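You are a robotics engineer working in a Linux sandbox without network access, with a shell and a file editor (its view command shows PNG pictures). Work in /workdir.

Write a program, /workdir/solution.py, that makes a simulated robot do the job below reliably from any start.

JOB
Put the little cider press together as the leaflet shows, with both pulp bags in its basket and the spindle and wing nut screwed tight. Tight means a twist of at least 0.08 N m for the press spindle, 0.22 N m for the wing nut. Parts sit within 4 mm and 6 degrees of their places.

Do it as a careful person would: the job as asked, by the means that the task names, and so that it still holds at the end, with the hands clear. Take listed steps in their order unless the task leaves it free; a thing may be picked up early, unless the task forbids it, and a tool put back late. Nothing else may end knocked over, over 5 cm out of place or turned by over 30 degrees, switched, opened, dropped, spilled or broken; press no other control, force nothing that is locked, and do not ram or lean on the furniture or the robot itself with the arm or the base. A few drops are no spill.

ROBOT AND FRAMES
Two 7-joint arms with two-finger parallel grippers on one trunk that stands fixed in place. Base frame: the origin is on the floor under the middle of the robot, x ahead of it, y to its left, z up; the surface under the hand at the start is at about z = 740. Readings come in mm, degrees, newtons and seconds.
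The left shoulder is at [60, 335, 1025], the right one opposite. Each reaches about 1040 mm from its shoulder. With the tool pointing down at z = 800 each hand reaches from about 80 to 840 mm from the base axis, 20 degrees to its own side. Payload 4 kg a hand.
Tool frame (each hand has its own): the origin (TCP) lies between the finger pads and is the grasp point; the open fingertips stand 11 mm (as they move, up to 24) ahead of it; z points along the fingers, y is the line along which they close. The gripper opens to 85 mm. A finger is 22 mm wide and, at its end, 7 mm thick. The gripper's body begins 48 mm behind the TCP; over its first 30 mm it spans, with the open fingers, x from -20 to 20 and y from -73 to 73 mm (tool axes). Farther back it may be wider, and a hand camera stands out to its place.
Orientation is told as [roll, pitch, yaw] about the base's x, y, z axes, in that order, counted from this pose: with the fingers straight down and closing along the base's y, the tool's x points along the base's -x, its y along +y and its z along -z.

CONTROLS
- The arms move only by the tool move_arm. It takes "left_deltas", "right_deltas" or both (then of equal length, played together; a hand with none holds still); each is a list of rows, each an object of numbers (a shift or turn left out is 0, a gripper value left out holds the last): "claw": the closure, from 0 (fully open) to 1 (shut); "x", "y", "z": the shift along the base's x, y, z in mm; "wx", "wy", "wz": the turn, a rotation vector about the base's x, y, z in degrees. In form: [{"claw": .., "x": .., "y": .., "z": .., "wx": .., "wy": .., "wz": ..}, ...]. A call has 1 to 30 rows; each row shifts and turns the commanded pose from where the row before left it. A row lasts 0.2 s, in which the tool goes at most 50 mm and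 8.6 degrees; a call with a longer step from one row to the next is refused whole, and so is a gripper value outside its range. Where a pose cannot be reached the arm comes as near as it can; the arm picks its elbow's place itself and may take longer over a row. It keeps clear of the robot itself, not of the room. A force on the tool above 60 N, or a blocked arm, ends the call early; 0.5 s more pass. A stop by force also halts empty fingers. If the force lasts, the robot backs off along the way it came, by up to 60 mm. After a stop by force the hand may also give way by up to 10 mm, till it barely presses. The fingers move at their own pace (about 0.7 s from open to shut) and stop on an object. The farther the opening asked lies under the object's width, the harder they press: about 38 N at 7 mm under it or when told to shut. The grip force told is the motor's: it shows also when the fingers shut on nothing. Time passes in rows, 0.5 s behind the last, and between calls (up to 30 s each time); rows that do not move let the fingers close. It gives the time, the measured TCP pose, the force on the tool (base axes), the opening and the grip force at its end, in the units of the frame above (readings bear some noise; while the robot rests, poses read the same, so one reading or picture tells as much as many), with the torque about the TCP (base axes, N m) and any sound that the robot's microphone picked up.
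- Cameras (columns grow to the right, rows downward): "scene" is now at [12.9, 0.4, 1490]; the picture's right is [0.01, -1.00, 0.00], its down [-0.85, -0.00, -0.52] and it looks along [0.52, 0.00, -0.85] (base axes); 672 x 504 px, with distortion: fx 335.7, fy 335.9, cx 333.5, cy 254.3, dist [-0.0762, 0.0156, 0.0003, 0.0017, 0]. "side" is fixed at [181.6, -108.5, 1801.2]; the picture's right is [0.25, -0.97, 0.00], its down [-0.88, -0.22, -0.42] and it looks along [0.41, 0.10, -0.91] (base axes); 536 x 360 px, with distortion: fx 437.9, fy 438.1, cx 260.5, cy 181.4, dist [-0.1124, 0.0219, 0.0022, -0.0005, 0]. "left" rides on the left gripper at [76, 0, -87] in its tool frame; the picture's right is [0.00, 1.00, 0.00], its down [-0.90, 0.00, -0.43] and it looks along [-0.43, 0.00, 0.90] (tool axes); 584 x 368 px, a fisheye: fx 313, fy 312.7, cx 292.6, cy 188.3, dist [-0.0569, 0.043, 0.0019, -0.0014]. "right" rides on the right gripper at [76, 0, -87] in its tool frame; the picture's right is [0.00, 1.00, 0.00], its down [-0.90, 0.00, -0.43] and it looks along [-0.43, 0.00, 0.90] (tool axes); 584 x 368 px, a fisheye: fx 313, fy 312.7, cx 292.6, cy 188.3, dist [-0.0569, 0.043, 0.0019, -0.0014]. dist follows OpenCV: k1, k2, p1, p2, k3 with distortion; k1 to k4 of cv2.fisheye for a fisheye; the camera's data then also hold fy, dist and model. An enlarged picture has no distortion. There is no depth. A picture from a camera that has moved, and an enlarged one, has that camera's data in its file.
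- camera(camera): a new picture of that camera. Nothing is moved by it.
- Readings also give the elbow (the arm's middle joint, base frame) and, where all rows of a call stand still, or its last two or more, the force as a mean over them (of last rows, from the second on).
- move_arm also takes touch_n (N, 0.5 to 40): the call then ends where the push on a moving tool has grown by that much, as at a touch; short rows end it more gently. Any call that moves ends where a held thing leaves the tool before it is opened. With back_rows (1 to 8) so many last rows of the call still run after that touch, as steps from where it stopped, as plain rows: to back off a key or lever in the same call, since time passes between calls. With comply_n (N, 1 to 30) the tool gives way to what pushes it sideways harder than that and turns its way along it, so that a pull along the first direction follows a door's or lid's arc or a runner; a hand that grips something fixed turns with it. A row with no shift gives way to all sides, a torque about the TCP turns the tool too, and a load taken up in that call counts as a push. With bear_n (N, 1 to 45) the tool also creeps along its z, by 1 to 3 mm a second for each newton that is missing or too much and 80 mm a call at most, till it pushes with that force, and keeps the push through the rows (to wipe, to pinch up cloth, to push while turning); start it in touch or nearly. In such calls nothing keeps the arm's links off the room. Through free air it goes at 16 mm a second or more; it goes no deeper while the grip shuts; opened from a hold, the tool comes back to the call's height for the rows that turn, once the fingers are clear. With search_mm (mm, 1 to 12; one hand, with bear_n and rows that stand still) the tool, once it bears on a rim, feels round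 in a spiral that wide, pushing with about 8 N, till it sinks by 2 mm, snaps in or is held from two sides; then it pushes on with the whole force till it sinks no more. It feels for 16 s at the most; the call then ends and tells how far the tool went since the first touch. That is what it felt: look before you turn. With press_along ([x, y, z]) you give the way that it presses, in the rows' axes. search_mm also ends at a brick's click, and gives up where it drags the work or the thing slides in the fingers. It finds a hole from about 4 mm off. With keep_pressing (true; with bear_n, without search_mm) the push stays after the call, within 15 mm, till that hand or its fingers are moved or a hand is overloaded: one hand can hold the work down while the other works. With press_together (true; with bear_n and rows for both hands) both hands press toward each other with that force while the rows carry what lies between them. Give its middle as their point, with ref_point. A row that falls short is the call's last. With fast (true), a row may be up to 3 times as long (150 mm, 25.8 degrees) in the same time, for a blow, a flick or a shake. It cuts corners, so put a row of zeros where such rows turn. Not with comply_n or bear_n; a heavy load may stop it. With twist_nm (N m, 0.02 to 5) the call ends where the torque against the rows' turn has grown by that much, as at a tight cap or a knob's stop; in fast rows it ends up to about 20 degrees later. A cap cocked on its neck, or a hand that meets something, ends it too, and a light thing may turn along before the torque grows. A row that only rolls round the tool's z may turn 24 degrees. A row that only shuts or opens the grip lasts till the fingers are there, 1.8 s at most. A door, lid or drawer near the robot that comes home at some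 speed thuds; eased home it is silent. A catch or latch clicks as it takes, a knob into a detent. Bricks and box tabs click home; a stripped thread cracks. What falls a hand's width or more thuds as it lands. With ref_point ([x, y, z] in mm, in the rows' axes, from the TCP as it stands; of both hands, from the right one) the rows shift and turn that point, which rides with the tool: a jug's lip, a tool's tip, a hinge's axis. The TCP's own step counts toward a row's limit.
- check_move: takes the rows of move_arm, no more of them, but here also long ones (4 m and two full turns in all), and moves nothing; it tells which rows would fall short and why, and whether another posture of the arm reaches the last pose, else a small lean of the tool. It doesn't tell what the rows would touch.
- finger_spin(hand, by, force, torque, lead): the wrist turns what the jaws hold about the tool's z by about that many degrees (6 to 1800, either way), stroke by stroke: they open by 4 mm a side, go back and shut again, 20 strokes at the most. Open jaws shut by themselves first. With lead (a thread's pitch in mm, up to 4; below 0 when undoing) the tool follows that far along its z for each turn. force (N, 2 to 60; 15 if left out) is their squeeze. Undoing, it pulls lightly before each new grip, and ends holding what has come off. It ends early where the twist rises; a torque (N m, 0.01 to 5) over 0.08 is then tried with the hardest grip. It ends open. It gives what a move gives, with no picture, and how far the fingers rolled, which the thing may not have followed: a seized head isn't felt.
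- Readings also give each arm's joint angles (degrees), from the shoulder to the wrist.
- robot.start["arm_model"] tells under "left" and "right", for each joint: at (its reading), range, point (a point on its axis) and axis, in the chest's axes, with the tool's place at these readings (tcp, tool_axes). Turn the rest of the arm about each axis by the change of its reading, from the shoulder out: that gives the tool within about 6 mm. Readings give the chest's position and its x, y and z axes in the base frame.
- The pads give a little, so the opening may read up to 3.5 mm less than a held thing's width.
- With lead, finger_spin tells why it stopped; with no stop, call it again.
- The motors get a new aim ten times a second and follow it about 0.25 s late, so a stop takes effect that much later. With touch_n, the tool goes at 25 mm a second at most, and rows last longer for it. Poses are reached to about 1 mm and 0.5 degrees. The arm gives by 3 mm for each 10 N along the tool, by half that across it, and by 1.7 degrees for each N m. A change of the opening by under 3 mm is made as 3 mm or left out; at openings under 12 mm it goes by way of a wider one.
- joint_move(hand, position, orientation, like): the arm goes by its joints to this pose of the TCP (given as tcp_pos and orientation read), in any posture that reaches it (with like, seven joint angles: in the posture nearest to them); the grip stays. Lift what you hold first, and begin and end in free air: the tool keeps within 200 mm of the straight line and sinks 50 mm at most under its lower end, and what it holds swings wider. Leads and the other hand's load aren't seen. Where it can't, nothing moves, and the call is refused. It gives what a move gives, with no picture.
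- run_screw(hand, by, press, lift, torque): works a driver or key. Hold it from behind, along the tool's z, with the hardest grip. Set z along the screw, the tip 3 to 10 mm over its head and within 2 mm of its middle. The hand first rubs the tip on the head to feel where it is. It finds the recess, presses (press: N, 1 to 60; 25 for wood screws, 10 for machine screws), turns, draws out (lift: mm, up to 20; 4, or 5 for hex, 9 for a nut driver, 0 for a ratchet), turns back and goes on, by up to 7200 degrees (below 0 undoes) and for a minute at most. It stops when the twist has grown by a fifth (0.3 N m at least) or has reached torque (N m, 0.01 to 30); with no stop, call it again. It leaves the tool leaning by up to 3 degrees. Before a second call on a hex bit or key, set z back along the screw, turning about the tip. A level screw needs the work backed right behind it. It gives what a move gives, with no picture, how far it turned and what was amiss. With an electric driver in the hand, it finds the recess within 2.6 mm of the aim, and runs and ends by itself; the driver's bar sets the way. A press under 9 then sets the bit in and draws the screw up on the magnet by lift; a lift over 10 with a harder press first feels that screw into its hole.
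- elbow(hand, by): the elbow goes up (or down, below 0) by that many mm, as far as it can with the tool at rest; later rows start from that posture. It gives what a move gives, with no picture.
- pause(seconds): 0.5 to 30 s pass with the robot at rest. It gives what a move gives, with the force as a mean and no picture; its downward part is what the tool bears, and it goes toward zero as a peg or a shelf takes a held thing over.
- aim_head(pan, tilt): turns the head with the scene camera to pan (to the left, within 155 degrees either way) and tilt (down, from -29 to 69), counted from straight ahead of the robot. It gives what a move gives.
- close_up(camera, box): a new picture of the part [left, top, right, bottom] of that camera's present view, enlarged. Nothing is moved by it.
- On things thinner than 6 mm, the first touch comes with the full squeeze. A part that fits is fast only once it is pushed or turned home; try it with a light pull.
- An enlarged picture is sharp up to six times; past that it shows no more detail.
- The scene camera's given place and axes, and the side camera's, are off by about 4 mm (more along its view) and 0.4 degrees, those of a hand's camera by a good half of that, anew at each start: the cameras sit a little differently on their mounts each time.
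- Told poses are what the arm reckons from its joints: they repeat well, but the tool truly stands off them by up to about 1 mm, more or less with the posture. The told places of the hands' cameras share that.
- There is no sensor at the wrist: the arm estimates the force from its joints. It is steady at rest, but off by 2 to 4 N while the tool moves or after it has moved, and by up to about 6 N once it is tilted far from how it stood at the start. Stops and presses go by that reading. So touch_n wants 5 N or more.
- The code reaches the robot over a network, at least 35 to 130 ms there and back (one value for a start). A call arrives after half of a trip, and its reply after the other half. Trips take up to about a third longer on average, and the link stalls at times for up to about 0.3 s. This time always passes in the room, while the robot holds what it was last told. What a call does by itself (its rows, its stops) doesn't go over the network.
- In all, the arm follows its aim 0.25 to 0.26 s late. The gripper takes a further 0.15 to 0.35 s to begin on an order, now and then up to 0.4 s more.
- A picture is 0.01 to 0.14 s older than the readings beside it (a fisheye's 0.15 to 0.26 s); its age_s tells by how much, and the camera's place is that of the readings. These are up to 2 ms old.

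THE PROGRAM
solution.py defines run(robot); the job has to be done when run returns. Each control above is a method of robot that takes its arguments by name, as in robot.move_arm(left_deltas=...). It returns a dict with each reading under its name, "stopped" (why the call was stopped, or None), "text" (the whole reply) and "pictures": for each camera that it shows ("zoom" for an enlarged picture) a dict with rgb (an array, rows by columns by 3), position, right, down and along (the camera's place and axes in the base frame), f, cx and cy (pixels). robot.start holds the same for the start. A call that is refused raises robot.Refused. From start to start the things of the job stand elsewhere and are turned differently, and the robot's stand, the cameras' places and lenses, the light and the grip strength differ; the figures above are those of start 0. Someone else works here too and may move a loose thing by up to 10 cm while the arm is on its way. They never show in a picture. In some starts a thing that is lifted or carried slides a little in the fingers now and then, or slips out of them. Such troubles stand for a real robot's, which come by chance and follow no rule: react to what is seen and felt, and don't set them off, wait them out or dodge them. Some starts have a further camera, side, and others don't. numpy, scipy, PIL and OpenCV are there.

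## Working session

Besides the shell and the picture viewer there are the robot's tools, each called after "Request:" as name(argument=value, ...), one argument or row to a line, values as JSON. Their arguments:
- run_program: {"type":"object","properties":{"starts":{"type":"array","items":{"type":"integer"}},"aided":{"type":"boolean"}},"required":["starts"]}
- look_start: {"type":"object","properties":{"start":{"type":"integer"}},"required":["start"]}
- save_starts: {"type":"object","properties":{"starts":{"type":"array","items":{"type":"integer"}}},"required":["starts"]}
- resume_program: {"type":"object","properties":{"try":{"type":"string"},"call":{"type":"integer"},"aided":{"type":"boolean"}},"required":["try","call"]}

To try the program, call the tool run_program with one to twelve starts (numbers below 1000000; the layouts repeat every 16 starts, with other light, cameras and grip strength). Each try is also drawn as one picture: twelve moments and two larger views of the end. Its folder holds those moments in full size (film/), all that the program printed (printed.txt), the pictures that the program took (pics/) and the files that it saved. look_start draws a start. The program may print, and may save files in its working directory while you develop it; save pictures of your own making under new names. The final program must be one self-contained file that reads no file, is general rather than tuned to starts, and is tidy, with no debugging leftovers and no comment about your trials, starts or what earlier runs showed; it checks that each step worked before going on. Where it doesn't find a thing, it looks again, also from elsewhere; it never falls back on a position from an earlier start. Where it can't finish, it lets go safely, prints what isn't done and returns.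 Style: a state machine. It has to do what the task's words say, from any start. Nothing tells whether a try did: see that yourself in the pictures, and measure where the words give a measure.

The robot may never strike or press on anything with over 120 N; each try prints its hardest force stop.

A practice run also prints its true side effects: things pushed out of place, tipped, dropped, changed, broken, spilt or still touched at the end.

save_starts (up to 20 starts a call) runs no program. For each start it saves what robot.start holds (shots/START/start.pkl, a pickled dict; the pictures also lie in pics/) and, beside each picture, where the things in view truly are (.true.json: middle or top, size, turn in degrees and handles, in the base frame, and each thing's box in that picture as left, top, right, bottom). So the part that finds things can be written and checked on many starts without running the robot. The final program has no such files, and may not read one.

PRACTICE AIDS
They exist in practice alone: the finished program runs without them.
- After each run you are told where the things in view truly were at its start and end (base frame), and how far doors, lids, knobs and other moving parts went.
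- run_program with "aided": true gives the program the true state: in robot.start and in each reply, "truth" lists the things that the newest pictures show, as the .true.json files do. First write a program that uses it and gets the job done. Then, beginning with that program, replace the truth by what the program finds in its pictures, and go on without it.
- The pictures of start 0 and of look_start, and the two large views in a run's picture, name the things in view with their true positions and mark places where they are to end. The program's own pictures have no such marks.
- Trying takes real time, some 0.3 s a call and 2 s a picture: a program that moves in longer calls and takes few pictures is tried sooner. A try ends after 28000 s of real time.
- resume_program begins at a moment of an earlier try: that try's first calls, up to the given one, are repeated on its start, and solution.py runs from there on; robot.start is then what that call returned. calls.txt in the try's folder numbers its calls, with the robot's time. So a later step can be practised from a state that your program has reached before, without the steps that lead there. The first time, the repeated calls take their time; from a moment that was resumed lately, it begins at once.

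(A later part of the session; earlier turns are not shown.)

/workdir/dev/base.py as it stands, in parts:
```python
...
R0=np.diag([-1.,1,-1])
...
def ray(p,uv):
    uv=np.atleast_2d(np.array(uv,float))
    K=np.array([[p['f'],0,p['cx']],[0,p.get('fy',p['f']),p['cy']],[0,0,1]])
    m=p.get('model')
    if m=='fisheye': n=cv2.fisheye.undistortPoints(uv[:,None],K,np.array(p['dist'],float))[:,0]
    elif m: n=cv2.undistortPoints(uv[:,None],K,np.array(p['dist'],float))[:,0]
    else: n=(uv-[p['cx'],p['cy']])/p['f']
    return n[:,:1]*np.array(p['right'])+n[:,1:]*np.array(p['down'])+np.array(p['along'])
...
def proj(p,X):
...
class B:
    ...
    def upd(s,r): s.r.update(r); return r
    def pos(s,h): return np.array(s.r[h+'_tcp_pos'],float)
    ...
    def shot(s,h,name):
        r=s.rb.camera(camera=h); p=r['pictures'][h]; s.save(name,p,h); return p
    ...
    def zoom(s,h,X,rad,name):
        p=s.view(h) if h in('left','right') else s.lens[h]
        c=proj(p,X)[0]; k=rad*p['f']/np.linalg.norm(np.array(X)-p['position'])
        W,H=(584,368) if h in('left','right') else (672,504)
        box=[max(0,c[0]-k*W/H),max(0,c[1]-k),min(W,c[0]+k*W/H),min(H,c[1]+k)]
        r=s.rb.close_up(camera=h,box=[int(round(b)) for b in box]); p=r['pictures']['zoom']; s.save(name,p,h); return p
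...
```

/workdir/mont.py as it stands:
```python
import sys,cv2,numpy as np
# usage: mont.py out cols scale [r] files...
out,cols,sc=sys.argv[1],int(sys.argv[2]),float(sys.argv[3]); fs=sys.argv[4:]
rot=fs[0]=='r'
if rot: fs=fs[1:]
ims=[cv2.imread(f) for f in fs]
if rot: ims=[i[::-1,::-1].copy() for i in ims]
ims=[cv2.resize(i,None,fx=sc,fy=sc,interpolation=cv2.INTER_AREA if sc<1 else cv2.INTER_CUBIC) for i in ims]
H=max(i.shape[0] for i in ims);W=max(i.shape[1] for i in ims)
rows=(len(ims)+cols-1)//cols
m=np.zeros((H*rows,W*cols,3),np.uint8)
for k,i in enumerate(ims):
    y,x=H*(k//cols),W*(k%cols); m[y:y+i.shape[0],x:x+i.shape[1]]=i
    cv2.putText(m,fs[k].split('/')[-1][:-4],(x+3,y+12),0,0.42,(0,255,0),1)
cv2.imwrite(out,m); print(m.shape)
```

View /tmp/b.png

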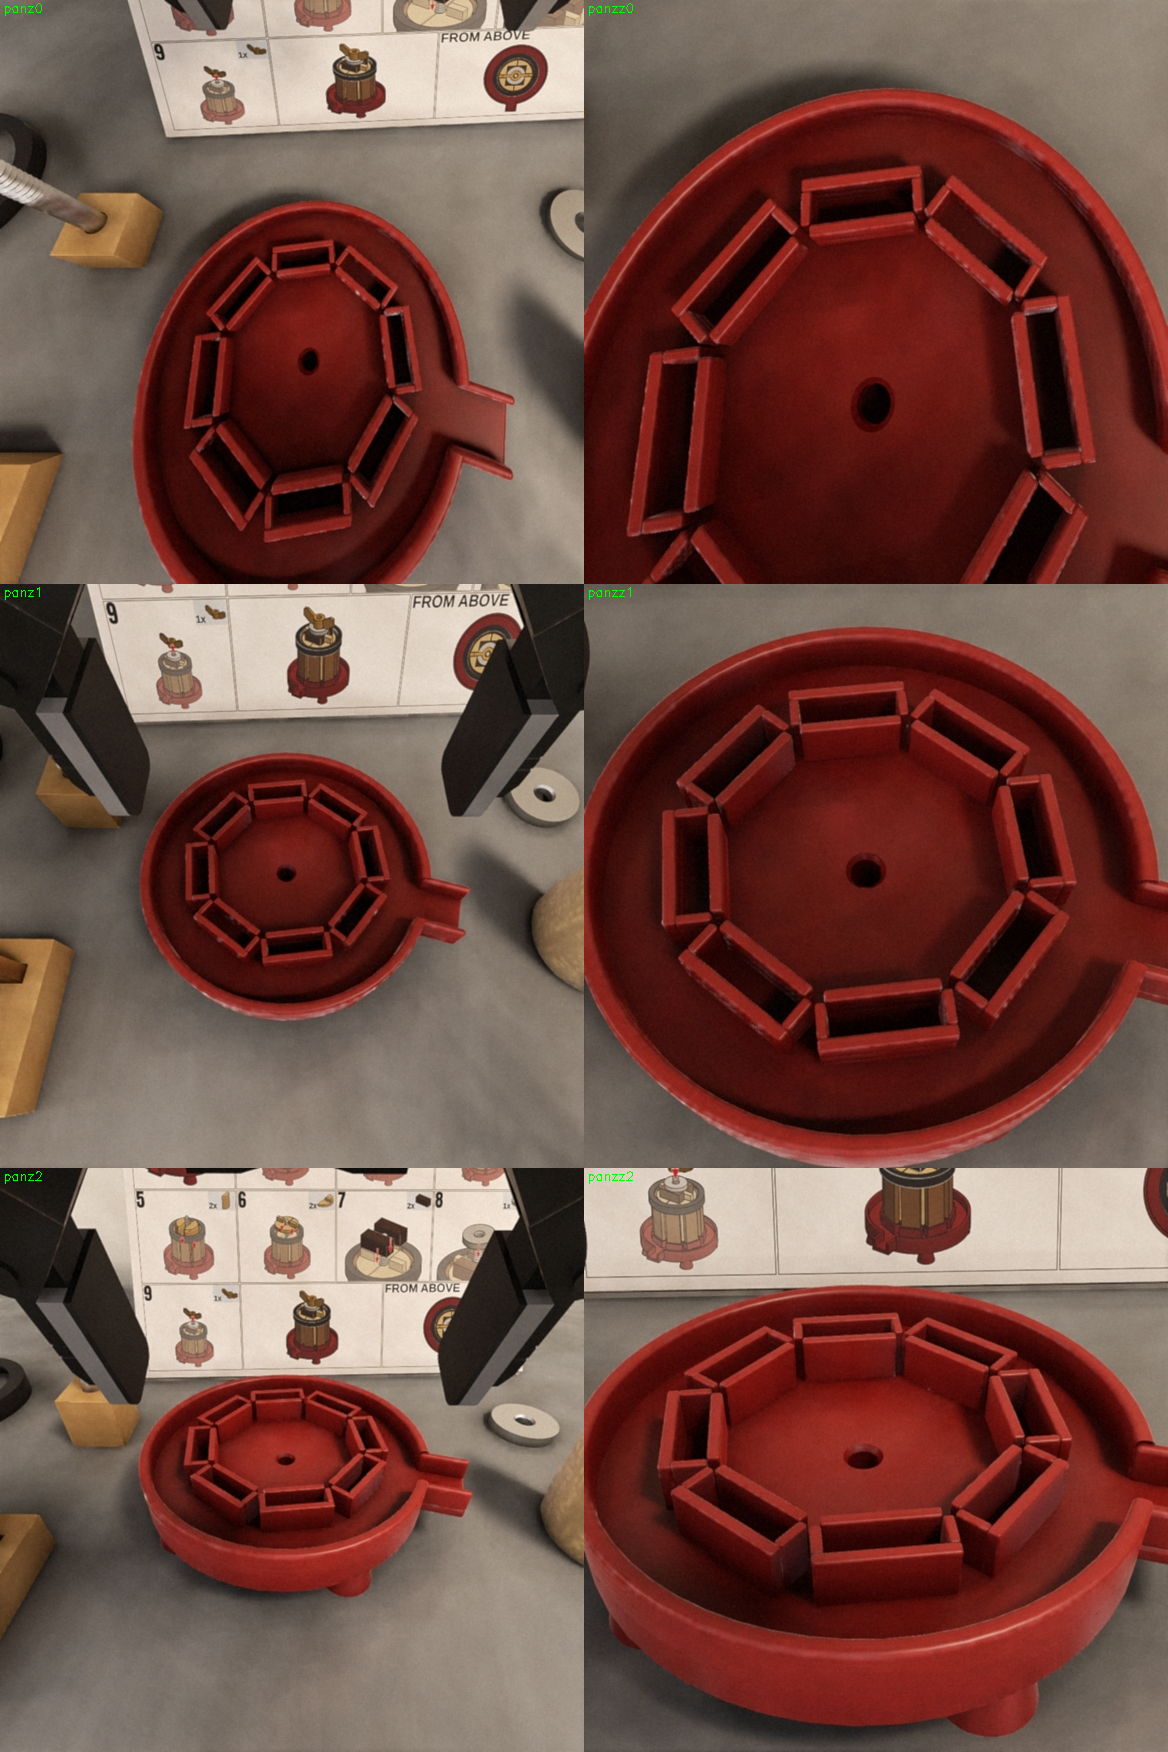

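```bash
cd /workdir/runs/004_start8; python3 ../../mont.py /tmp/b.png 4 0.65 r board0.png board1.png washer0.png washer1.png nut0.png nut1.png bag0.png bag1.png block0.png block1.png hoop0.png hoop1.png rack0.png rack1.png spindle0.png spindle1.png
```

```text
(1520, 1520, 3)
```

View /tmp/b.png

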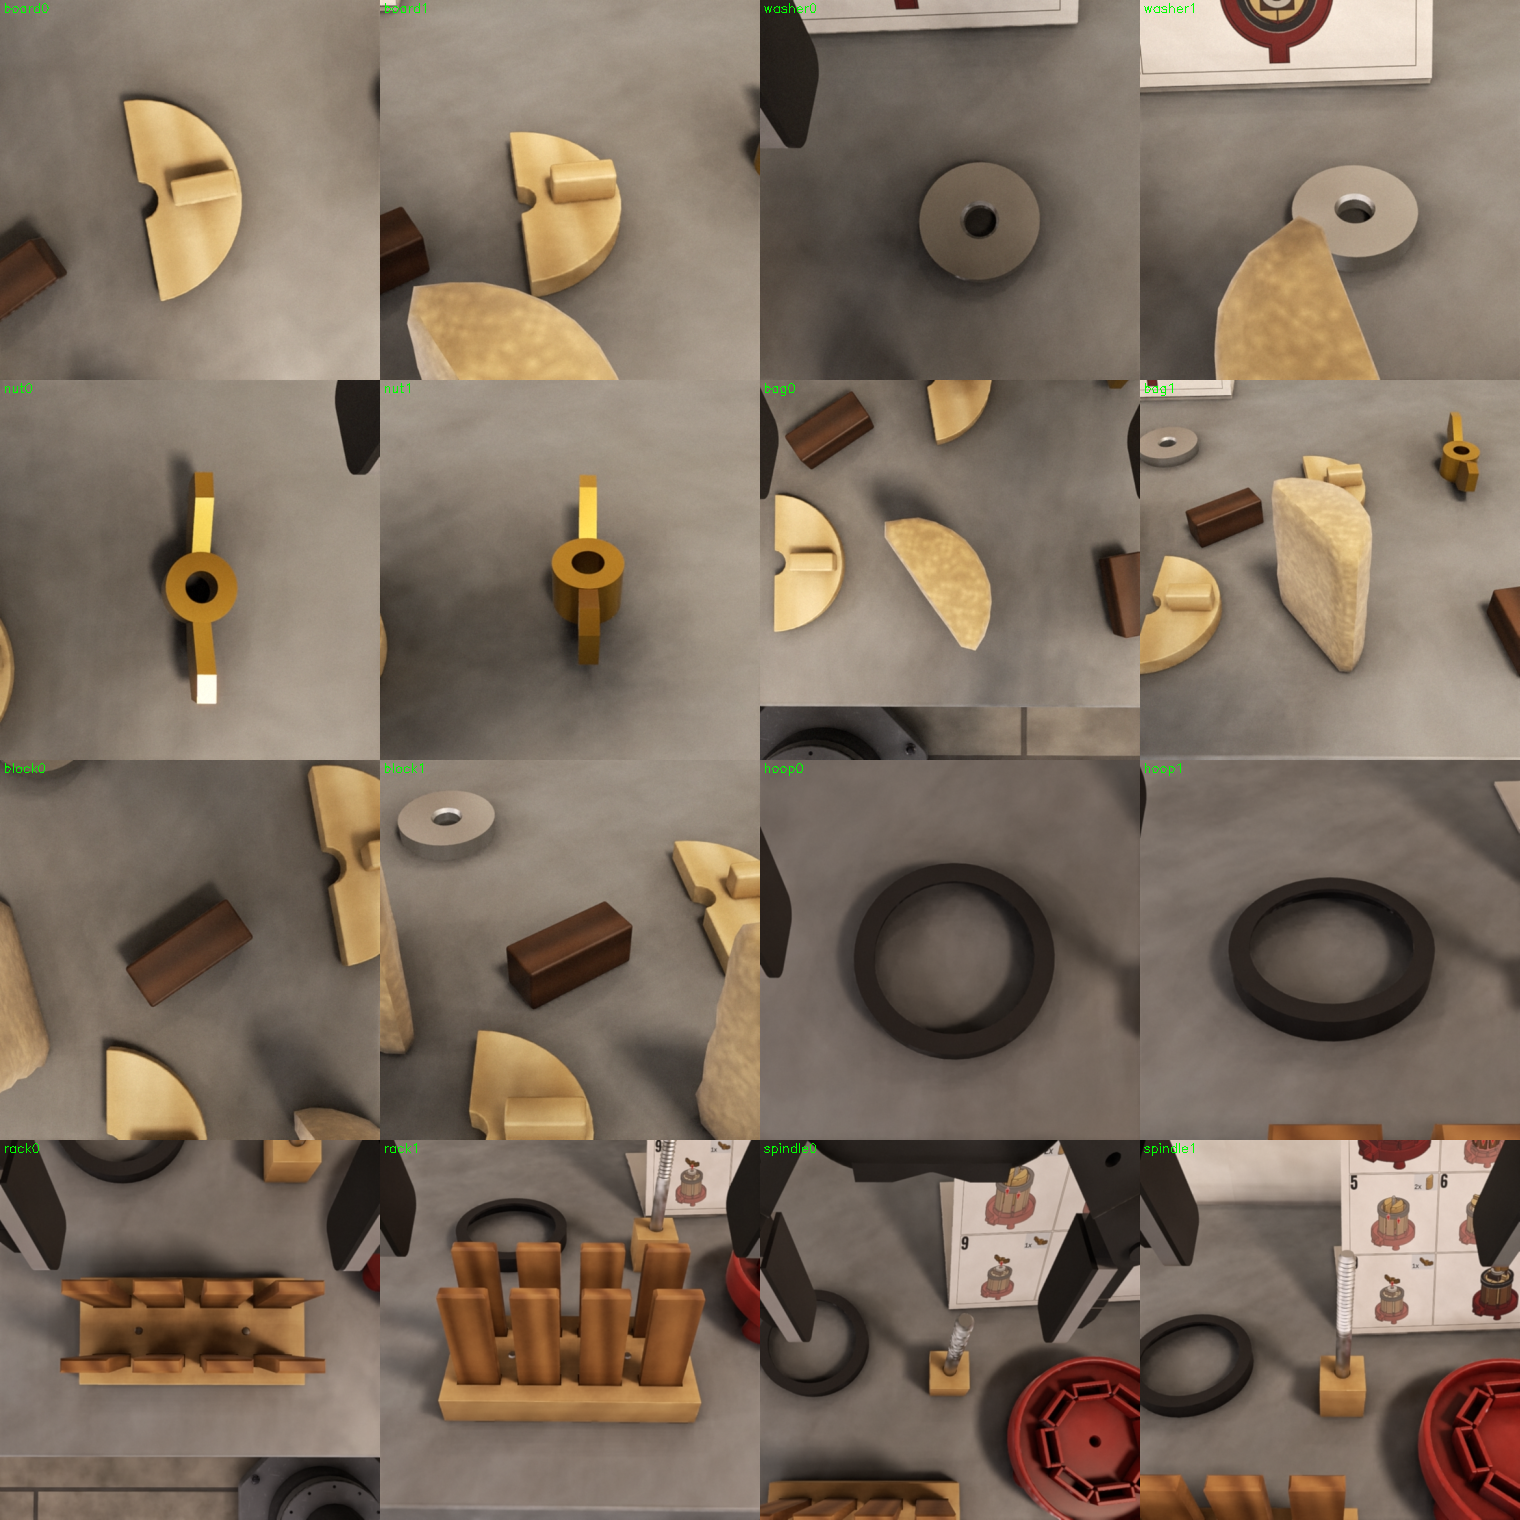

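View /tmp/a.png

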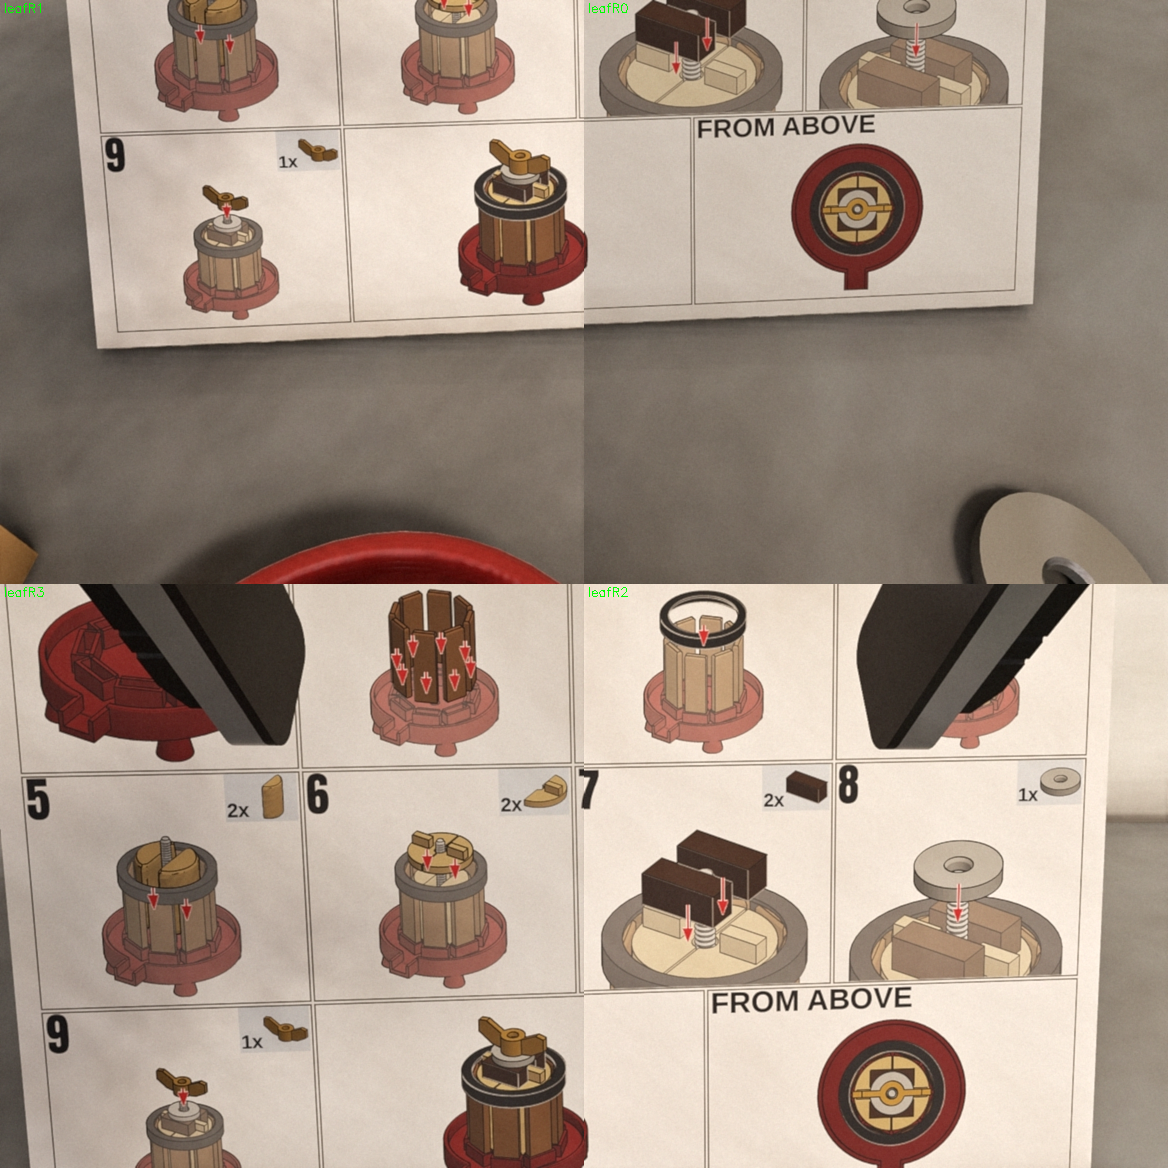

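```bash
cd /workdir; cat > dev/rect.py <<'E'
import sys; sys.path.insert(0,'/workdir/dev')
from base import *
def load(f): return pickle.load(open(f,'rb'))
def rect(p,c,z,half,sc,yaw=0,grid=10,gain=1):
    """ortho view, local x right, local y up"""
    n=int(2*half*sc); g=(np.arange(n)+.5)/sc-half
    u,v=np.meshgrid(g,-g); a=np.radians(yaw)
    X=np.stack([c[0]+u*np.cos(a)-v*np.sin(a),c[1]+u*np.sin(a)+v*np.cos(a),np.full_like(u,z)],-1).reshape(-1,3)
    uv=proj(p,X).astype(np.float32).reshape(n,n,2)
    im=cv2.remap(p['rgb'],uv[...,0],uv[...,1],cv2.INTER_CUBIC)[:,:,::-1].astype(float)*gain
    im=np.clip(im,0,255).astype(np.uint8).copy()
    if grid:
        for x in np.arange(-int(half//grid)*grid,half,grid):
            for y in np.arange(-int(half//grid)*grid,half,grid):
                cv2.circle(im,(int((x+half)*sc),int((half-y)*sc)),1 if (x and y) else 2,(0,255,0),-1)
    return im
def tri(obs):
    A=np.zeros((3,3));b=np.zeros(3)
    for p,uv in obs:
        d=ray(p,uv)[0]; d/=np.linalg.norm(d); M=np.eye(3)-np.outer(d,d); A+=M;b+=M@p['position']
    X=np.linalg.solve(A,b)
    return X,[np.round(proj(p,X)[0]-uv,1) for p,uv in obs]
E
cd runs/004_start8; python3 -c "
import sys; sys.path.insert(0,'/workdir/dev')
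from rect import *
P=[load(f'panzz{i}.pkl') for i in range(3)]
def f(x,y,k): return (583-(x-584),583-(y-584*k))
print({k:v for k,v in P[1].items() if k!='rgb'})
print('hole',tri([(P[0],f(873,404,0)),(P[1],f(866,872,1)),(P[2],f(863,1456,2))]))
print('sock far L outer',tri([(P[0],f(802,176,0)),(P[1],f(790,693,1)),(P[2],f(795,1319,2))]))
print('sock far R outer',tri([(P[0],f(919,166,0)),(P[1],f(903,682,1)),(P[2],f(898,1314,2))]))
print('sock far L inner',tri([(P[0],f(801,236,0)),(P[1],f(793,729,1)),(P[2],f(797,1343,2))]))
print('sock near L outer',tri([(P[1],f(818,1055,1)),(P[2],f(810,1556,2))]))
print('sock near R outer',tri([(P[1],f(958,1040,1)),(P[2],f(961,1543,2))]))
B=[load(f'board{i}.pkl') for i in range(2)]
def g(x,y,c,r): return (583-(x-380*c)/.65,583-(y-380*r)/.65)
print('board corner',tri([(B[0],g(124,101,0,0)),(B[1],g(511,133,1,0))]))
print('board corner',tri([(B[0],g(161,300,0,0)),(B[1],g(531,282,1,0))]))
N=[load(f'nut{i}.pkl') for i in range(2)]
print('nut hub',tri([(N[0],g(201,587,0,1)),(N[1],g(588,562,1,1))]))
print('nut tip',tri([(N[0],g(204,473,0,1)),(N[1],g(588,475,1,1))]))
print('nut knee',tri([(N[0],g(204,497,0,1)),(N[1],g(588,488,1,1))]))
print('nut wing root',tri([(N[0],g(202,551,0,1)),(N[1],g(588,537,1,1))]))
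W=[load(f'washer{i}.pkl') for i in range(2)]
print('washer',tri([(W[0],g(980,219,2,0)),(W[1],g(1355,208,3,0))]))
S=[load(f'spindle{i}.pkl') for i in range(2)]
print('spindle top',tri([(S[0],g(965,1323,2,3)),(S[1],g(1347,1254,3,3))]))
print('spindle block',tri([(S[0],g(930,1382,2,3)),(S[1],g(1320,1386,3,3))]))
print('spindle block',tri([(S[0],g(969,1382,2,3)),(S[1],g(1366,1386,3,3))]))
ims=[rect(P[k],(587.5,103),788,100,3.5,-16,gain=1.5) for k in (0,1)]
cv2.imwrite('/tmp/a.png',np.hstack(ims))
"
```

```text
{'position': array([ 464. ,   99.9, 1027.4]), 'right': array([-3.e-03,  1.e+00, -4.e-04]), 'down': array([0.9012, 0.0029, 0.4335]), 'along': array([ 4.335e-01,  9.000e-04, -9.011e-01]), 'f': 804.4, 'cx': 289.1, 'cy': 292.7, 'age_s': 0.18, 'tcp': array([539.9,  99.5, 941.2]), 'R': array([[-0.99998782, -0.00348455,  0.00349672],
       [-0.00349063,  0.99999241, -0.00173313],
       [-0.00349065, -0.00174532, -0.99999238]])}
hole (array([582.9400404 , 104.59076497, 779.33822814]), [array([-2.6,  2.2]), array([ 1.1, -3.3]), array([1. , 2.2])])
sock far L outer (array([645.9612189 , 132.16966797, 796.33855047]), [array([-4.1,  0.9]), array([ 1.2, -2.2]), array([2.2, 2. ])])
sock far R outer (array([649.27038853,  91.76535911, 797.1601067 ]), [array([-3.1,  2.1]), array([ 1.1, -4.6]), array([1.6, 2.9])])
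sock far L inner (array([627.82367433, 129.85014478, 797.52627466]), [array([-3.4,  3.5]), array([ 0.5, -6.3]), array([2. , 4.1])])
sock near L outer (array([516.84178222, 117.1801125 , 798.79729115]), [array([ 0.6, -0. ]), array([-0.7,  0. ])])
sock near R outer (array([521.136999  ,  77.08771208, 799.38527142]), [array([0.1, 0. ]), array([-0.2, -0. ])])
board corner (array([ 652.33137687, -242.37591105,  751.29792988]), [array([-0.3,  0. ]), array([ 0.4, -0. ])])
board corner (array([ 555.89224035, -258.28241524,  751.25029205]), [array([ 0.9, -0.1]), array([-0.8, -0.1])])
nut hub (array([ 642.15009521, -384.7582318 ,  762.96537595]), [array([-0.9,  0.1]), array([ 1. , -0.1])])
nut tip (array([ 693.44868616, -385.51842748,  772.96771051]), [array([-0.4,  0.1]), array([0.5, 0. ])])
nut knee (array([ 682.04088188, -385.23826428,  773.83687472]), [array([-0.7,  0.1]), array([ 0.8, -0.1])])
nut wing root (array([ 658.92330373, -385.28186658,  763.02055693]), [array([-0.,  0.]), array([0.1, 0.1])])
washer (array([ 678.48491223, -110.83288818,  745.31876745]), [array([-0.8, -0.2]), array([0.9, 0.3])])
spindle top (array([665.0826268 , 264.38845312, 925.09036184]), [array([-1.2,  0.1]), array([ 1.2, -0.2])])
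spindle block (array([655.0591197 , 286.01627776, 780.98072227]), [array([-0.6,  0.1]), array([ 0.8, -0.1])])
spindle block (array([654.94133224, 242.22490671, 781.06859606]), [array([-0.9,  0.1]), array([ 1.1, -0.2])])
```

View /tmp/a.png

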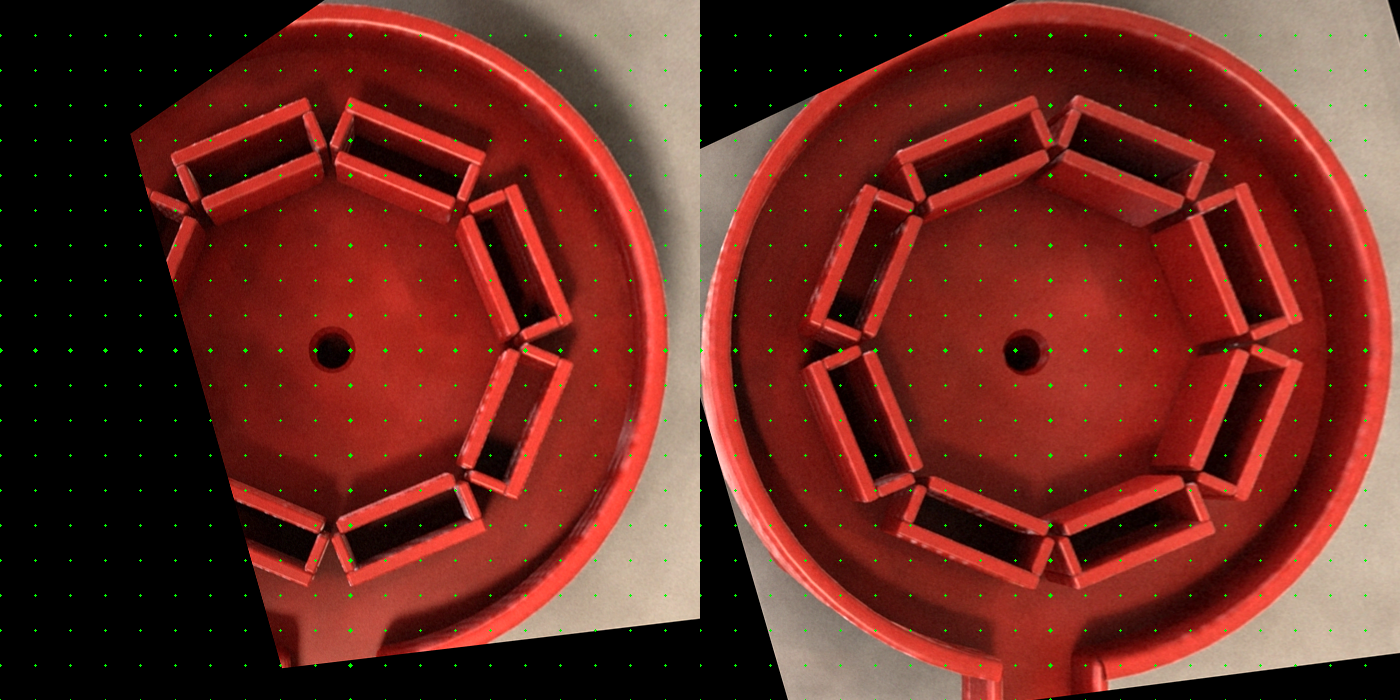

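```bash
cd /workdir; cat >> dev/base.py <<'E'
SH={'left':np.array([60,335,1025.]),'right':np.array([60,-335,1025.])}
SG={'left':1,'right':-1}
def rz(a): return Rot.from_euler('z',a,degrees=True).as_matrix()
def pose(yaw,lean=(0,0)): return Rot.from_rotvec([lean[0],lean[1],0],degrees=True).as_matrix()@rz(yaw)@R0
class Arm:
    def __init__(s,b,h):
        s.b=b; s.h=h; s.p=b.pos(h); s.yaw=0.; s.lean=np.zeros(2); s.sync()
    def meas(s):
        R=s.b.R(s.h); z=R[:,2]; ax=np.cross([0,0,-1],z); n=np.linalg.norm(ax)
        lean=ax[:2]/max(n,1e-9)*np.degrees(np.arcsin(n))
        Q=Rot.from_rotvec([lean[0],lean[1],0],degrees=True).as_matrix().T@R@R0
        y=np.degrees(np.arctan2(Q[1,0],Q[0,0]))
        e=np.array(s.b.r[s.h+'_elbow']); w=s.b.pos(s.h)-309.5*z-e
        g=np.degrees(np.arctan2(w[1],w[0]))+SG[s.h]*(180-s.b.r[s.h+'_joint angles'][6])
        return s.b.pos(s.h),y+360*round((g-y)/360),lean
    def sync(s): s.p,s.yaw,s.lean=s.meas()
    def rows(s,p,yaw,lean,step):
        dp=p-s.p; ang=np.hypot(yaw-s.yaw,np.linalg.norm(lean-s.lean))
        n=max(1,int(np.ceil(max(np.linalg.norm(dp)/step,ang/8.2))))
        out=[]; Rp=pose(s.yaw,s.lean)
        for i in range(1,n+1):
            t=i/n; R=pose(s.yaw+(yaw-s.yaw)*t,s.lean+(lean-s.lean)*t)
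            out.append(dict(zip(['x','y','z','wx','wy','wz'],map(float,np.r_[dp/n,Rot.from_matrix(R@Rp.T).as_rotvec(degrees=True)])))); Rp=R
        return out
    def go(s,p=None,yaw=None,lean=None,claw=None,step=40,hold=1,**kw):
        p=s.p.copy() if p is None else np.array(p,float); yaw=s.yaw if yaw is None else yaw; lean=s.lean if lean is None else np.array(lean,float)
        rows=s.rows(p,yaw,lean,step)+[{'x':0.}]*hold
        if claw is not None: rows[0]=dict(rows[0],claw=claw)
        while rows:
            r=s.b.upd(s.b.rb.move_arm(**{s.h+'_deltas':rows[:30]},**kw)); rows=rows[30:]
            if r['stopped']: break
        s.p,s.yaw,s.lean=p,yaw,lean
        m=s.meas()
        if r['stopped'] or np.linalg.norm(m[0]-p)>8: print('  resync',r['stopped']); s.sync()
        return r
    def err(s):
        m=s.meas(); return np.round(np.r_[m[0]-s.p,m[1]-s.yaw,m[2]-s.lean],2)
    def fix(s):
        m=s.meas(); w=Rot.from_matrix(pose(s.yaw,s.lean)@s.b.R(s.h).T).as_rotvec(degrees=True)
        s.b.upd(s.b.rb.move_arm(**{s.h+'_deltas':[dict(zip(['x','y','z','wx','wy','wz'],map(float,np.r_[s.p-m[0],w]))),{'x':0.}]}))
    def aim(s,X,dist,yaw,tilt):
        """tilt>0: camera looks more steeply down"""
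        lean=(rz(yaw)@[0,tilt,0])[:2]; R=pose(yaw,lean)
        return s.go(np.array(X)-R@[-.4308,0,.9025]*dist-R@[76,0,-87],yaw,lean)
    def claw(s,c): return s.b.upd(s.b.rb.move_arm(**{s.h+'_deltas':[{'claw':c}]}))
    def g(s,k): return s.b.r[s.h+'_'+k]
E
cat > dev/e2.py <<'E'
def run(robot):
    b=B(robot); L=Arm(b,'left'); R=Arm(b,'right')
    pan=np.array([588,103,790.])
    R.go([350,-420,1050],-60)
    for i,(yaw,tilt,d) in enumerate([(10,0,260),(60,10,240),(150,0,260),(150,25,230),(240,10,240),(290,0,280),(290,-10,300),(60,0,220)]):
        L.aim(pan,d,yaw,tilt); e=L.err(); b.upd(robot.pause(seconds=.5)); e2=L.err(); L.fix()
        print(i,e,e2,L.err(),L.g('joint angles'),L.g('wrist_force'))
        b.zoom('left',pan,45,'calL%d'%i)
    L.go([400,420,1050],60,[0,0])
    for i,(yaw,tilt,d) in enumerate([(-10,-5,260),(-60,10,240),(-150,15,260),(-150,25,230),(-240,10,240),(-290,-10,280)]):
        R.aim(pan,d,yaw,tilt); e=R.err(); b.upd(robot.pause(seconds=.5)); e2=R.err(); R.fix()
        print(i,e,e2,R.err(),R.g('joint angles'),R.g('wrist_force'))
        b.zoom('right',pan,45,'calR%d'%i)
    R.go([500,-150,1050],-10,[0,0])
    R.aim([797,-40,790],230,-5,-25); b.zoom('right',[797,-40,790],40,'above')
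    b.zoom('right',[797,-40,790],100,'above2')
    R.go([450,-150,1050],-20,[0,0]); R.go([350,-420,1050],-60)
    # finger geometry on free table
    L.go([420,130,950],30)
    for c in (0,.25,.5,.7,.85,1):
        L.claw(c); b.upd(robot.pause(seconds=.5)); o=L.g('opening')
        L.go([420,130,775]); f0=np.array(L.g('wrist_force'))
        r=L.go([420,130,740],touch_n=6,step=3)
        print(c,o,L.g('tcp_pos'),np.array(L.g('wrist_force'))-f0,r['stopped'])
        L.go([420,130,800]); print(L.err())
        if c in(0,.5,1): b.shot('left','fing%d'%(c*10))
    print(r['text'])
    # side views of the gripper
    L.go([420,130,900],90); b.zoom('scene',[420,130,990],110,'grip1'); L.claw(0.5); b.zoom('scene',[420,130,990],110,'grip2')
    L.go([420,130,830],90); L.go([420,130,830],0)
    R.aim([420,130,880],400,-275,-50); print(R.err()); b.zoom('right',[420,130,900],110,'grip3')
    L.go([420,130,830],90); b.zoom('right',[420,130,900],110,'grip4'); L.claw(0.85); b.zoom('right',[420,130,900],110,'grip5'); L.claw(0); b.zoom('right',[420,130,900],110,'grip6')
    R.go(R.p+[0,-100,120]);  R.go([350,-420,1050],-200,[0,0])
    # is the pan loose
    L.claw(1); L.go([420,130,900],30); L.go([480,103,900]); L.go([470,103,795])
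    for k in range(8):
        L.go(L.p+[4,0,0]); print(L.g('tcp_pos'),L.g('wrist_force'))
    L.go(L.p+[-20,0,0]); L.go(L.p+[0,0,150])
E
cat dev/base.py dev/e2.py > solution.py
```

```text
(no output)
```

Request:
run_program(
  starts=[8],
  aided=true,
)

```text
start 8: the program ran to its end; ended at 173 s after 129 calls; force stops 0; side effects: none; picture: runs/005_start8/film.png
truly, at the start (base frame, mm): cider press pan middle [585.0, 92.0, 767.0], turned -16.0 degrees; oak stave middle [465.0, 435.0, 805.0], turned -90.0 degrees; oak stave middle [465.0, 385.0, 805.0], turned -90.0 degrees; oak stave middle [465.0, 335.0, 805.0], turned -90.0 degrees; oak stave middle [465.0, 285.0, 805.0], turned -90.0 degrees; oak stave middle [520.0, 435.0, 805.0], turned -90.0 degrees; oak stave middle [520.0, 385.0, 805.0], turned -90.0 degrees; oak stave middle [520.0, 335.0, 805.0], turned -90.0 degrees; oak stave middle [520.0, 285.0, 805.0], turned -90.0 degrees; basket hoop middle [712.0, 432.0, 749.0], turned -67.0 degrees; pulp bag middle [547.0, -92.0, 792.0], turned 107.0 degrees; half round board middle [609.0, -274.0, 753.0], turned -80.0 degrees; pressing block middle [564.0, -185.0, 752.0], turned -55.0 degrees; pulp bag middle [463.0, -268.0, 792.0], turned -55.0 degrees; half round board middle [471.0, -170.0, 753.0], turned -90.0 degrees; pressing block middle [450.0, -392.0, 752.0], turned -169.0 degrees
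truly, at the end (base frame, mm): cider press pan middle [592.0, 92.0, 767.0], turned -15.0 degrees; oak stave middle [465.0, 435.0, 805.0], turned -90.0 degrees; oak stave middle [465.0, 385.0, 805.0], turned -90.0 degrees; oak stave middle [465.0, 335.0, 805.0], turned -90.0 degrees; oak stave middle [465.0, 285.0, 805.0], turned -90.0 degrees; oak stave middle [520.0, 435.0, 805.0], turned -90.0 degrees; oak stave middle [520.0, 385.0, 805.0], turned -90.0 degrees; oak stave middle [520.0, 335.0, 805.0], turned -90.0 degrees; oak stave middle [520.0, 285.0, 805.0], turned -90.0 degrees; basket hoop middle [712.0, 432.0, 749.0], turned -67.0 degrees; pulp bag middle [547.0, -92.0, 792.0], turned 107.0 degrees; half round board middle [609.0, -274.0, 753.0], turned -80.0 degrees; pressing block middle [564.0, -185.0, 752.0], turned -55.0 degrees; pulp bag middle [463.0, -268.0, 792.0], turned -55.0 degrees; half round board middle [471.0, -170.0, 753.0], turned -90.0 degrees; pressing block middle [450.0, -392.0, 752.0], turned -169.0 degrees
s much as was asked; the commanded pose now lies on the row's line, as far along as the tool got
0.7 25.2 [421.0, 130.2, 763.5] [-0.2 -0.8  1.6] stopped in row 6 (left hand): the force on the tool changed by as much as was asked; the commanded pose now lies on the row's line, as far along as the tool got
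[-1.   0.4  0.6  0.   0.   0. ]
  resync stopped in row 6 (left hand): the force on the tool changed by as much as was asked; the commanded pose now lies on the row's line, as far along as the tool got
0.85 12.4 [419.5, 130.3, 764.0] [ 0.7 -0.9  1. ] stopped in row 6 (left hand): the force on the tool changed by as much as was asked; the commanded pose now lies on the row's line, as far along as the tool got
[-0.7   0.    0.2  -0.   -0.04 -0.14]
  resync stopped in row 6 (left hand): the force on the tool changed by as much as was asked; the commanded pose now lies on the row's line, as far along as the tool got
1 0.0 [420.0, 130.2, 763.5] [1.  1.  0.6] stopped in row 6 (left hand): the force on the tool changed by as much as was asked; the commanded pose now lies on the row's line, as far along as the tool got
[-0.8  -1.1   0.8  -0.   -0.04 -0.14]
t: 129.7
left_tcp_pos: [420.0, 130.2, 763.5]
left_orientation: [0.0, 0.0, 30.0]
left_wrist_force: [1.3, 0.7, 2.3]
left_wrist_torque: [-0.13, 0.26, 0.14]
left_opening: 0.0
left_finger_force: 32.5
left_joint angles: [-2.4, 50.9, -48.3, 111.9, 55.8, 44.4, 70.6]
left_elbow: [383.1, 351.2, 1293.9]
right_tcp_pos: [350.0, -421.4, 1050.3]
right_orientation: [0.1, 0.3, -59.9]
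right_wrist_force: [-0.4, 1.7, 0.1]
right_wrist_torque: [-0.24, -0.17, -0.21]
right_opening: 85.2
right_finger_force: 0.0
right_joint angles: [-68.0, 2.6, -51.4, 104.3, 1.8, 74.3, 136.3]
right_elbow: [58.0, -346.0, 1444.9]
left joints allow a turn about the tool's z of: [120.0, -360.0]
chest position: [-0.1, 0.0, 1024.8]
chest axes: [[1.0, 0.0, 0.0], [0.0, 1.0, 0.0], [0.0, 0.0, 1.0]]
head pan, tilt: [5.9, 52.3]
stopped in row 6 (left hand): the force on the tool changed by as much as was asked; the commanded pose now lies on the row's line, as far along as the tool got
[-0.01 -2.82  0.26  0.15 -0.28  0.23]
[473.6, 102.9, 795.8] [-0.5, 0.5, 0.6]
[477.4, 102.4, 795.4] [-0.1, 1.0, -0.9]
[482.4, 102.6, 795.7] [-0.6, -0.6, -1.2]
[482.6, 102.6, 795.6] [-4.9, -0.6, -0.2]
[482.6, 102.6, 795.7] [-12.5, 0.9, 2.6]
  resync None
[482.6, 102.7, 795.7] [-20.1, 1.9, 4.4]
[482.7, 102.7, 795.8] [-27.5, 4.3, 6.8]
[489.3, 101.3, 794.5] [-21.2, 2.1, 3.5]
  resync None
```

```bash
cd /workdir/runs/005_start8; grep -v resync printed.txt | head -22 | cut -c1-200;  python3 ../../mont.py /tmp/b.png 3 0.8 r above.png grip3.png grip4.png grip5.png grip6.png fing5.png
```

```text
0 [-0.44 -0.35 -0.05  0.1   0.1   0.02] [-0.24  0.05  0.45  0.1   0.    0.  ] [-0.24  0.05  0.35  0.1   0.    0.  ] [-1.3, 48.3, -56.0, 73.2, 39.3, 78.0, 117.0] [1.1, 0.2, -0.4]
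1 [ 0.04 -0.53 -0.29  0.01 -0.05 -0.09] [ 0.14 -0.63 -0.09 -0.08 -0.09 -0.16] [ 0.04  0.27 -0.29 -0.08 -0.09 -0.16] [-2.9, 51.3, -48.3, 65.8, 26.5, 75.5, 81.1] [0.2, 0.2, 1.3]
2 [-0.08 -0.5   0.55  0.   -0.1  -0.17] [-0.18 -0.4   0.45  0.   -0.1  -0.17] [ 0.12 -0.3  -0.95  0.   -0.11  0.41] [14.0, 48.6, -23.2, 55.3, 17.2, 79.2, -3.1] [0.1, -0.1, 1.4]
3 [ 0.31  0.28 -0.23 -0.04 -0.13  0.19] [ 0.41  0.18 -0.63 -0.04 -0.08  0.28] [-0.39  0.18 -0.43 -0.18 -0.09 -0.18] [-4.8, 31.1, -36.5, 106.1, 35.9, 26.4, -22.7] [1.2, -0.3, -0.2]
4 [0.46 0.63 0.41 0.21 0.07 0.12] [0.36 0.63 0.61 0.11 0.06 0.1 ] [ 0.46 -0.37 -0.69  0.11  0.06  0.1 ] [23.4, 42.0, -9.1, 69.4, 17.1, 69.9, -96.3] [-0.7, 0.6, 0.3]
5 [-0.44 -0.33  0.1  -0.    0.29 -0.21] [-0.44 -0.43 -0.3  -0.1   0.35 -0.09] [-0.44 -0.33 -0.2  -0.1  -0.15 -0.16] [18.3, 35.9, -2.5, 72.9, 1.4, 71.0, -130.7] [1.1, -0.3, -0.5]
6 [ 0.55 -0.05  1.09 -0.07  0.   -0.3 ] [ 0.55 -0.25  0.69 -0.07  0.1  -0.27] [-0.05  0.35 -0.91 -0.03 -0.48  0.15] [7.0, 29.2, -6.1, 84.9, -6.8, 60.9, -119.2] [0.4, 0.1, 1.2]
7 [ 1.09  0.26 -1.25  0.1  -0.08 -0.53] [ 1.09  0.26 -1.25  0.2  -0.07 -0.53] [-0.91  0.16 -0.15  0.2  -0.14 -0.04] [1.0, 53.1, -53.7, 69.8, 41.4, 76.1, 67.8] [0.2, 1.0, -0.5]
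0 [ 0.2  -1.56  0.05 -0.3  -0.04 -0.09] [ 0.1  -1.56  0.05 -0.3   0.05 -0.11] [ 0.1   0.54 -0.15  0.2   0.1  -0.12] [32.8, 54.5, -34.2, 47.5, 32.1, 81.9, 112.1] [-0.7, 3.3, -0.8]
1 [ 0.04  0.43 -0.79  0.11 -0.15  0.05] [-0.06  0.53 -0.49  0.21 -0.15  0.07] [ 0.14 -0.47  0.71  0.21 -0.15  0.07] [28.1, 62.2, -30.8, 31.4, 17.3, 88.0, 76.7] [0.3, 0.6, 0.4]
2 [ 0.27 -0.68  0.46 -0.01 -0.04 -0.14] [-0.13 -0.68  0.36  0.09 -0.01 -0.12] [-0.13  0.32 -0.74  0.09 -0.01 -0.12] [36.2, 45.5, -9.9, 60.0, 11.9, 60.5, -16.7] [-2.1, 0.8, 0.1]
3 [-0.59  0.12 -0.33 -0.1   0.06 -0.2 ] [-0.29 -0.08 -0.73 -0.1   0.01 -0.11] [ 0.31  0.22 -0.03 -0.08  0.1  -0.06] [34.0, 38.9, -13.7, 83.8, 24.6, 35.5, -30.3] [-2.3, 0.2, 2.9]
4 [ 1.06 -0.73 -0.49  0.11  0.23 -0.  ] [ 1.06 -0.73 -0.39  0.21  0.24 -0.02] [-0.04  0.47  0.31 -0.31 -0.34 -0.02] [44.6, 64.6, 7.2, 21.3, 3.6, 96.5, -101.3] [0.3, 0.9, 2.2]
5 [-0.33  0.13  0.57 -0.2  -0.01 -0.03] [-0.43  0.53  0.37 -0.1  -0.01 -0.02] [-0.43 -0.47  0.57 -0.2  -0.01 -0.03] [37.2, 41.0, 8.9, 66.1, -13.3, 65.9, -136.4] [-1.1, 0.2, 0.5]
0 85.2 [419.8, 130.5, 750.6] [-0.9 -0.5  2.7] stopped in row 10 (left hand): the force on the tool changed by as much as was asked; the commanded pose now lies on the row's line, as far along as the t
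[0.2 0.2 0.  0.  0.  0. ]
0.25 64.3 [420.2, 129.2, 757.6] [ 0.1 -0.3  1.8] stopped in row 8 (left hand): the force on the tool changed by as much as was asked; the commanded pose now lies on the row's line, as far along as the
[ 0.    0.8   0.6   0.    0.05 -0.09]
0.5 42.4 [419.7, 130.5, 761.9] [ 0.1 -0.7  2.3] stopped in row 6 (left hand): the force on the tool changed by as much as was asked; the commanded pose now lies on the row's line, as far along as the 
[ 0.2  0.5 -0.2  0.   0.   0. ]
0.7 25.2 [421.0, 130.2, 763.5] [-0.2 -0.8  1.6] stopped in row 6 (left hand): the force on the tool changed by as much as was asked; the commanded pose now lies on the row's line, as far along as the 
[-1.   0.4  0.6  0.   0.   0. ]
(934, 1401, 3)
```

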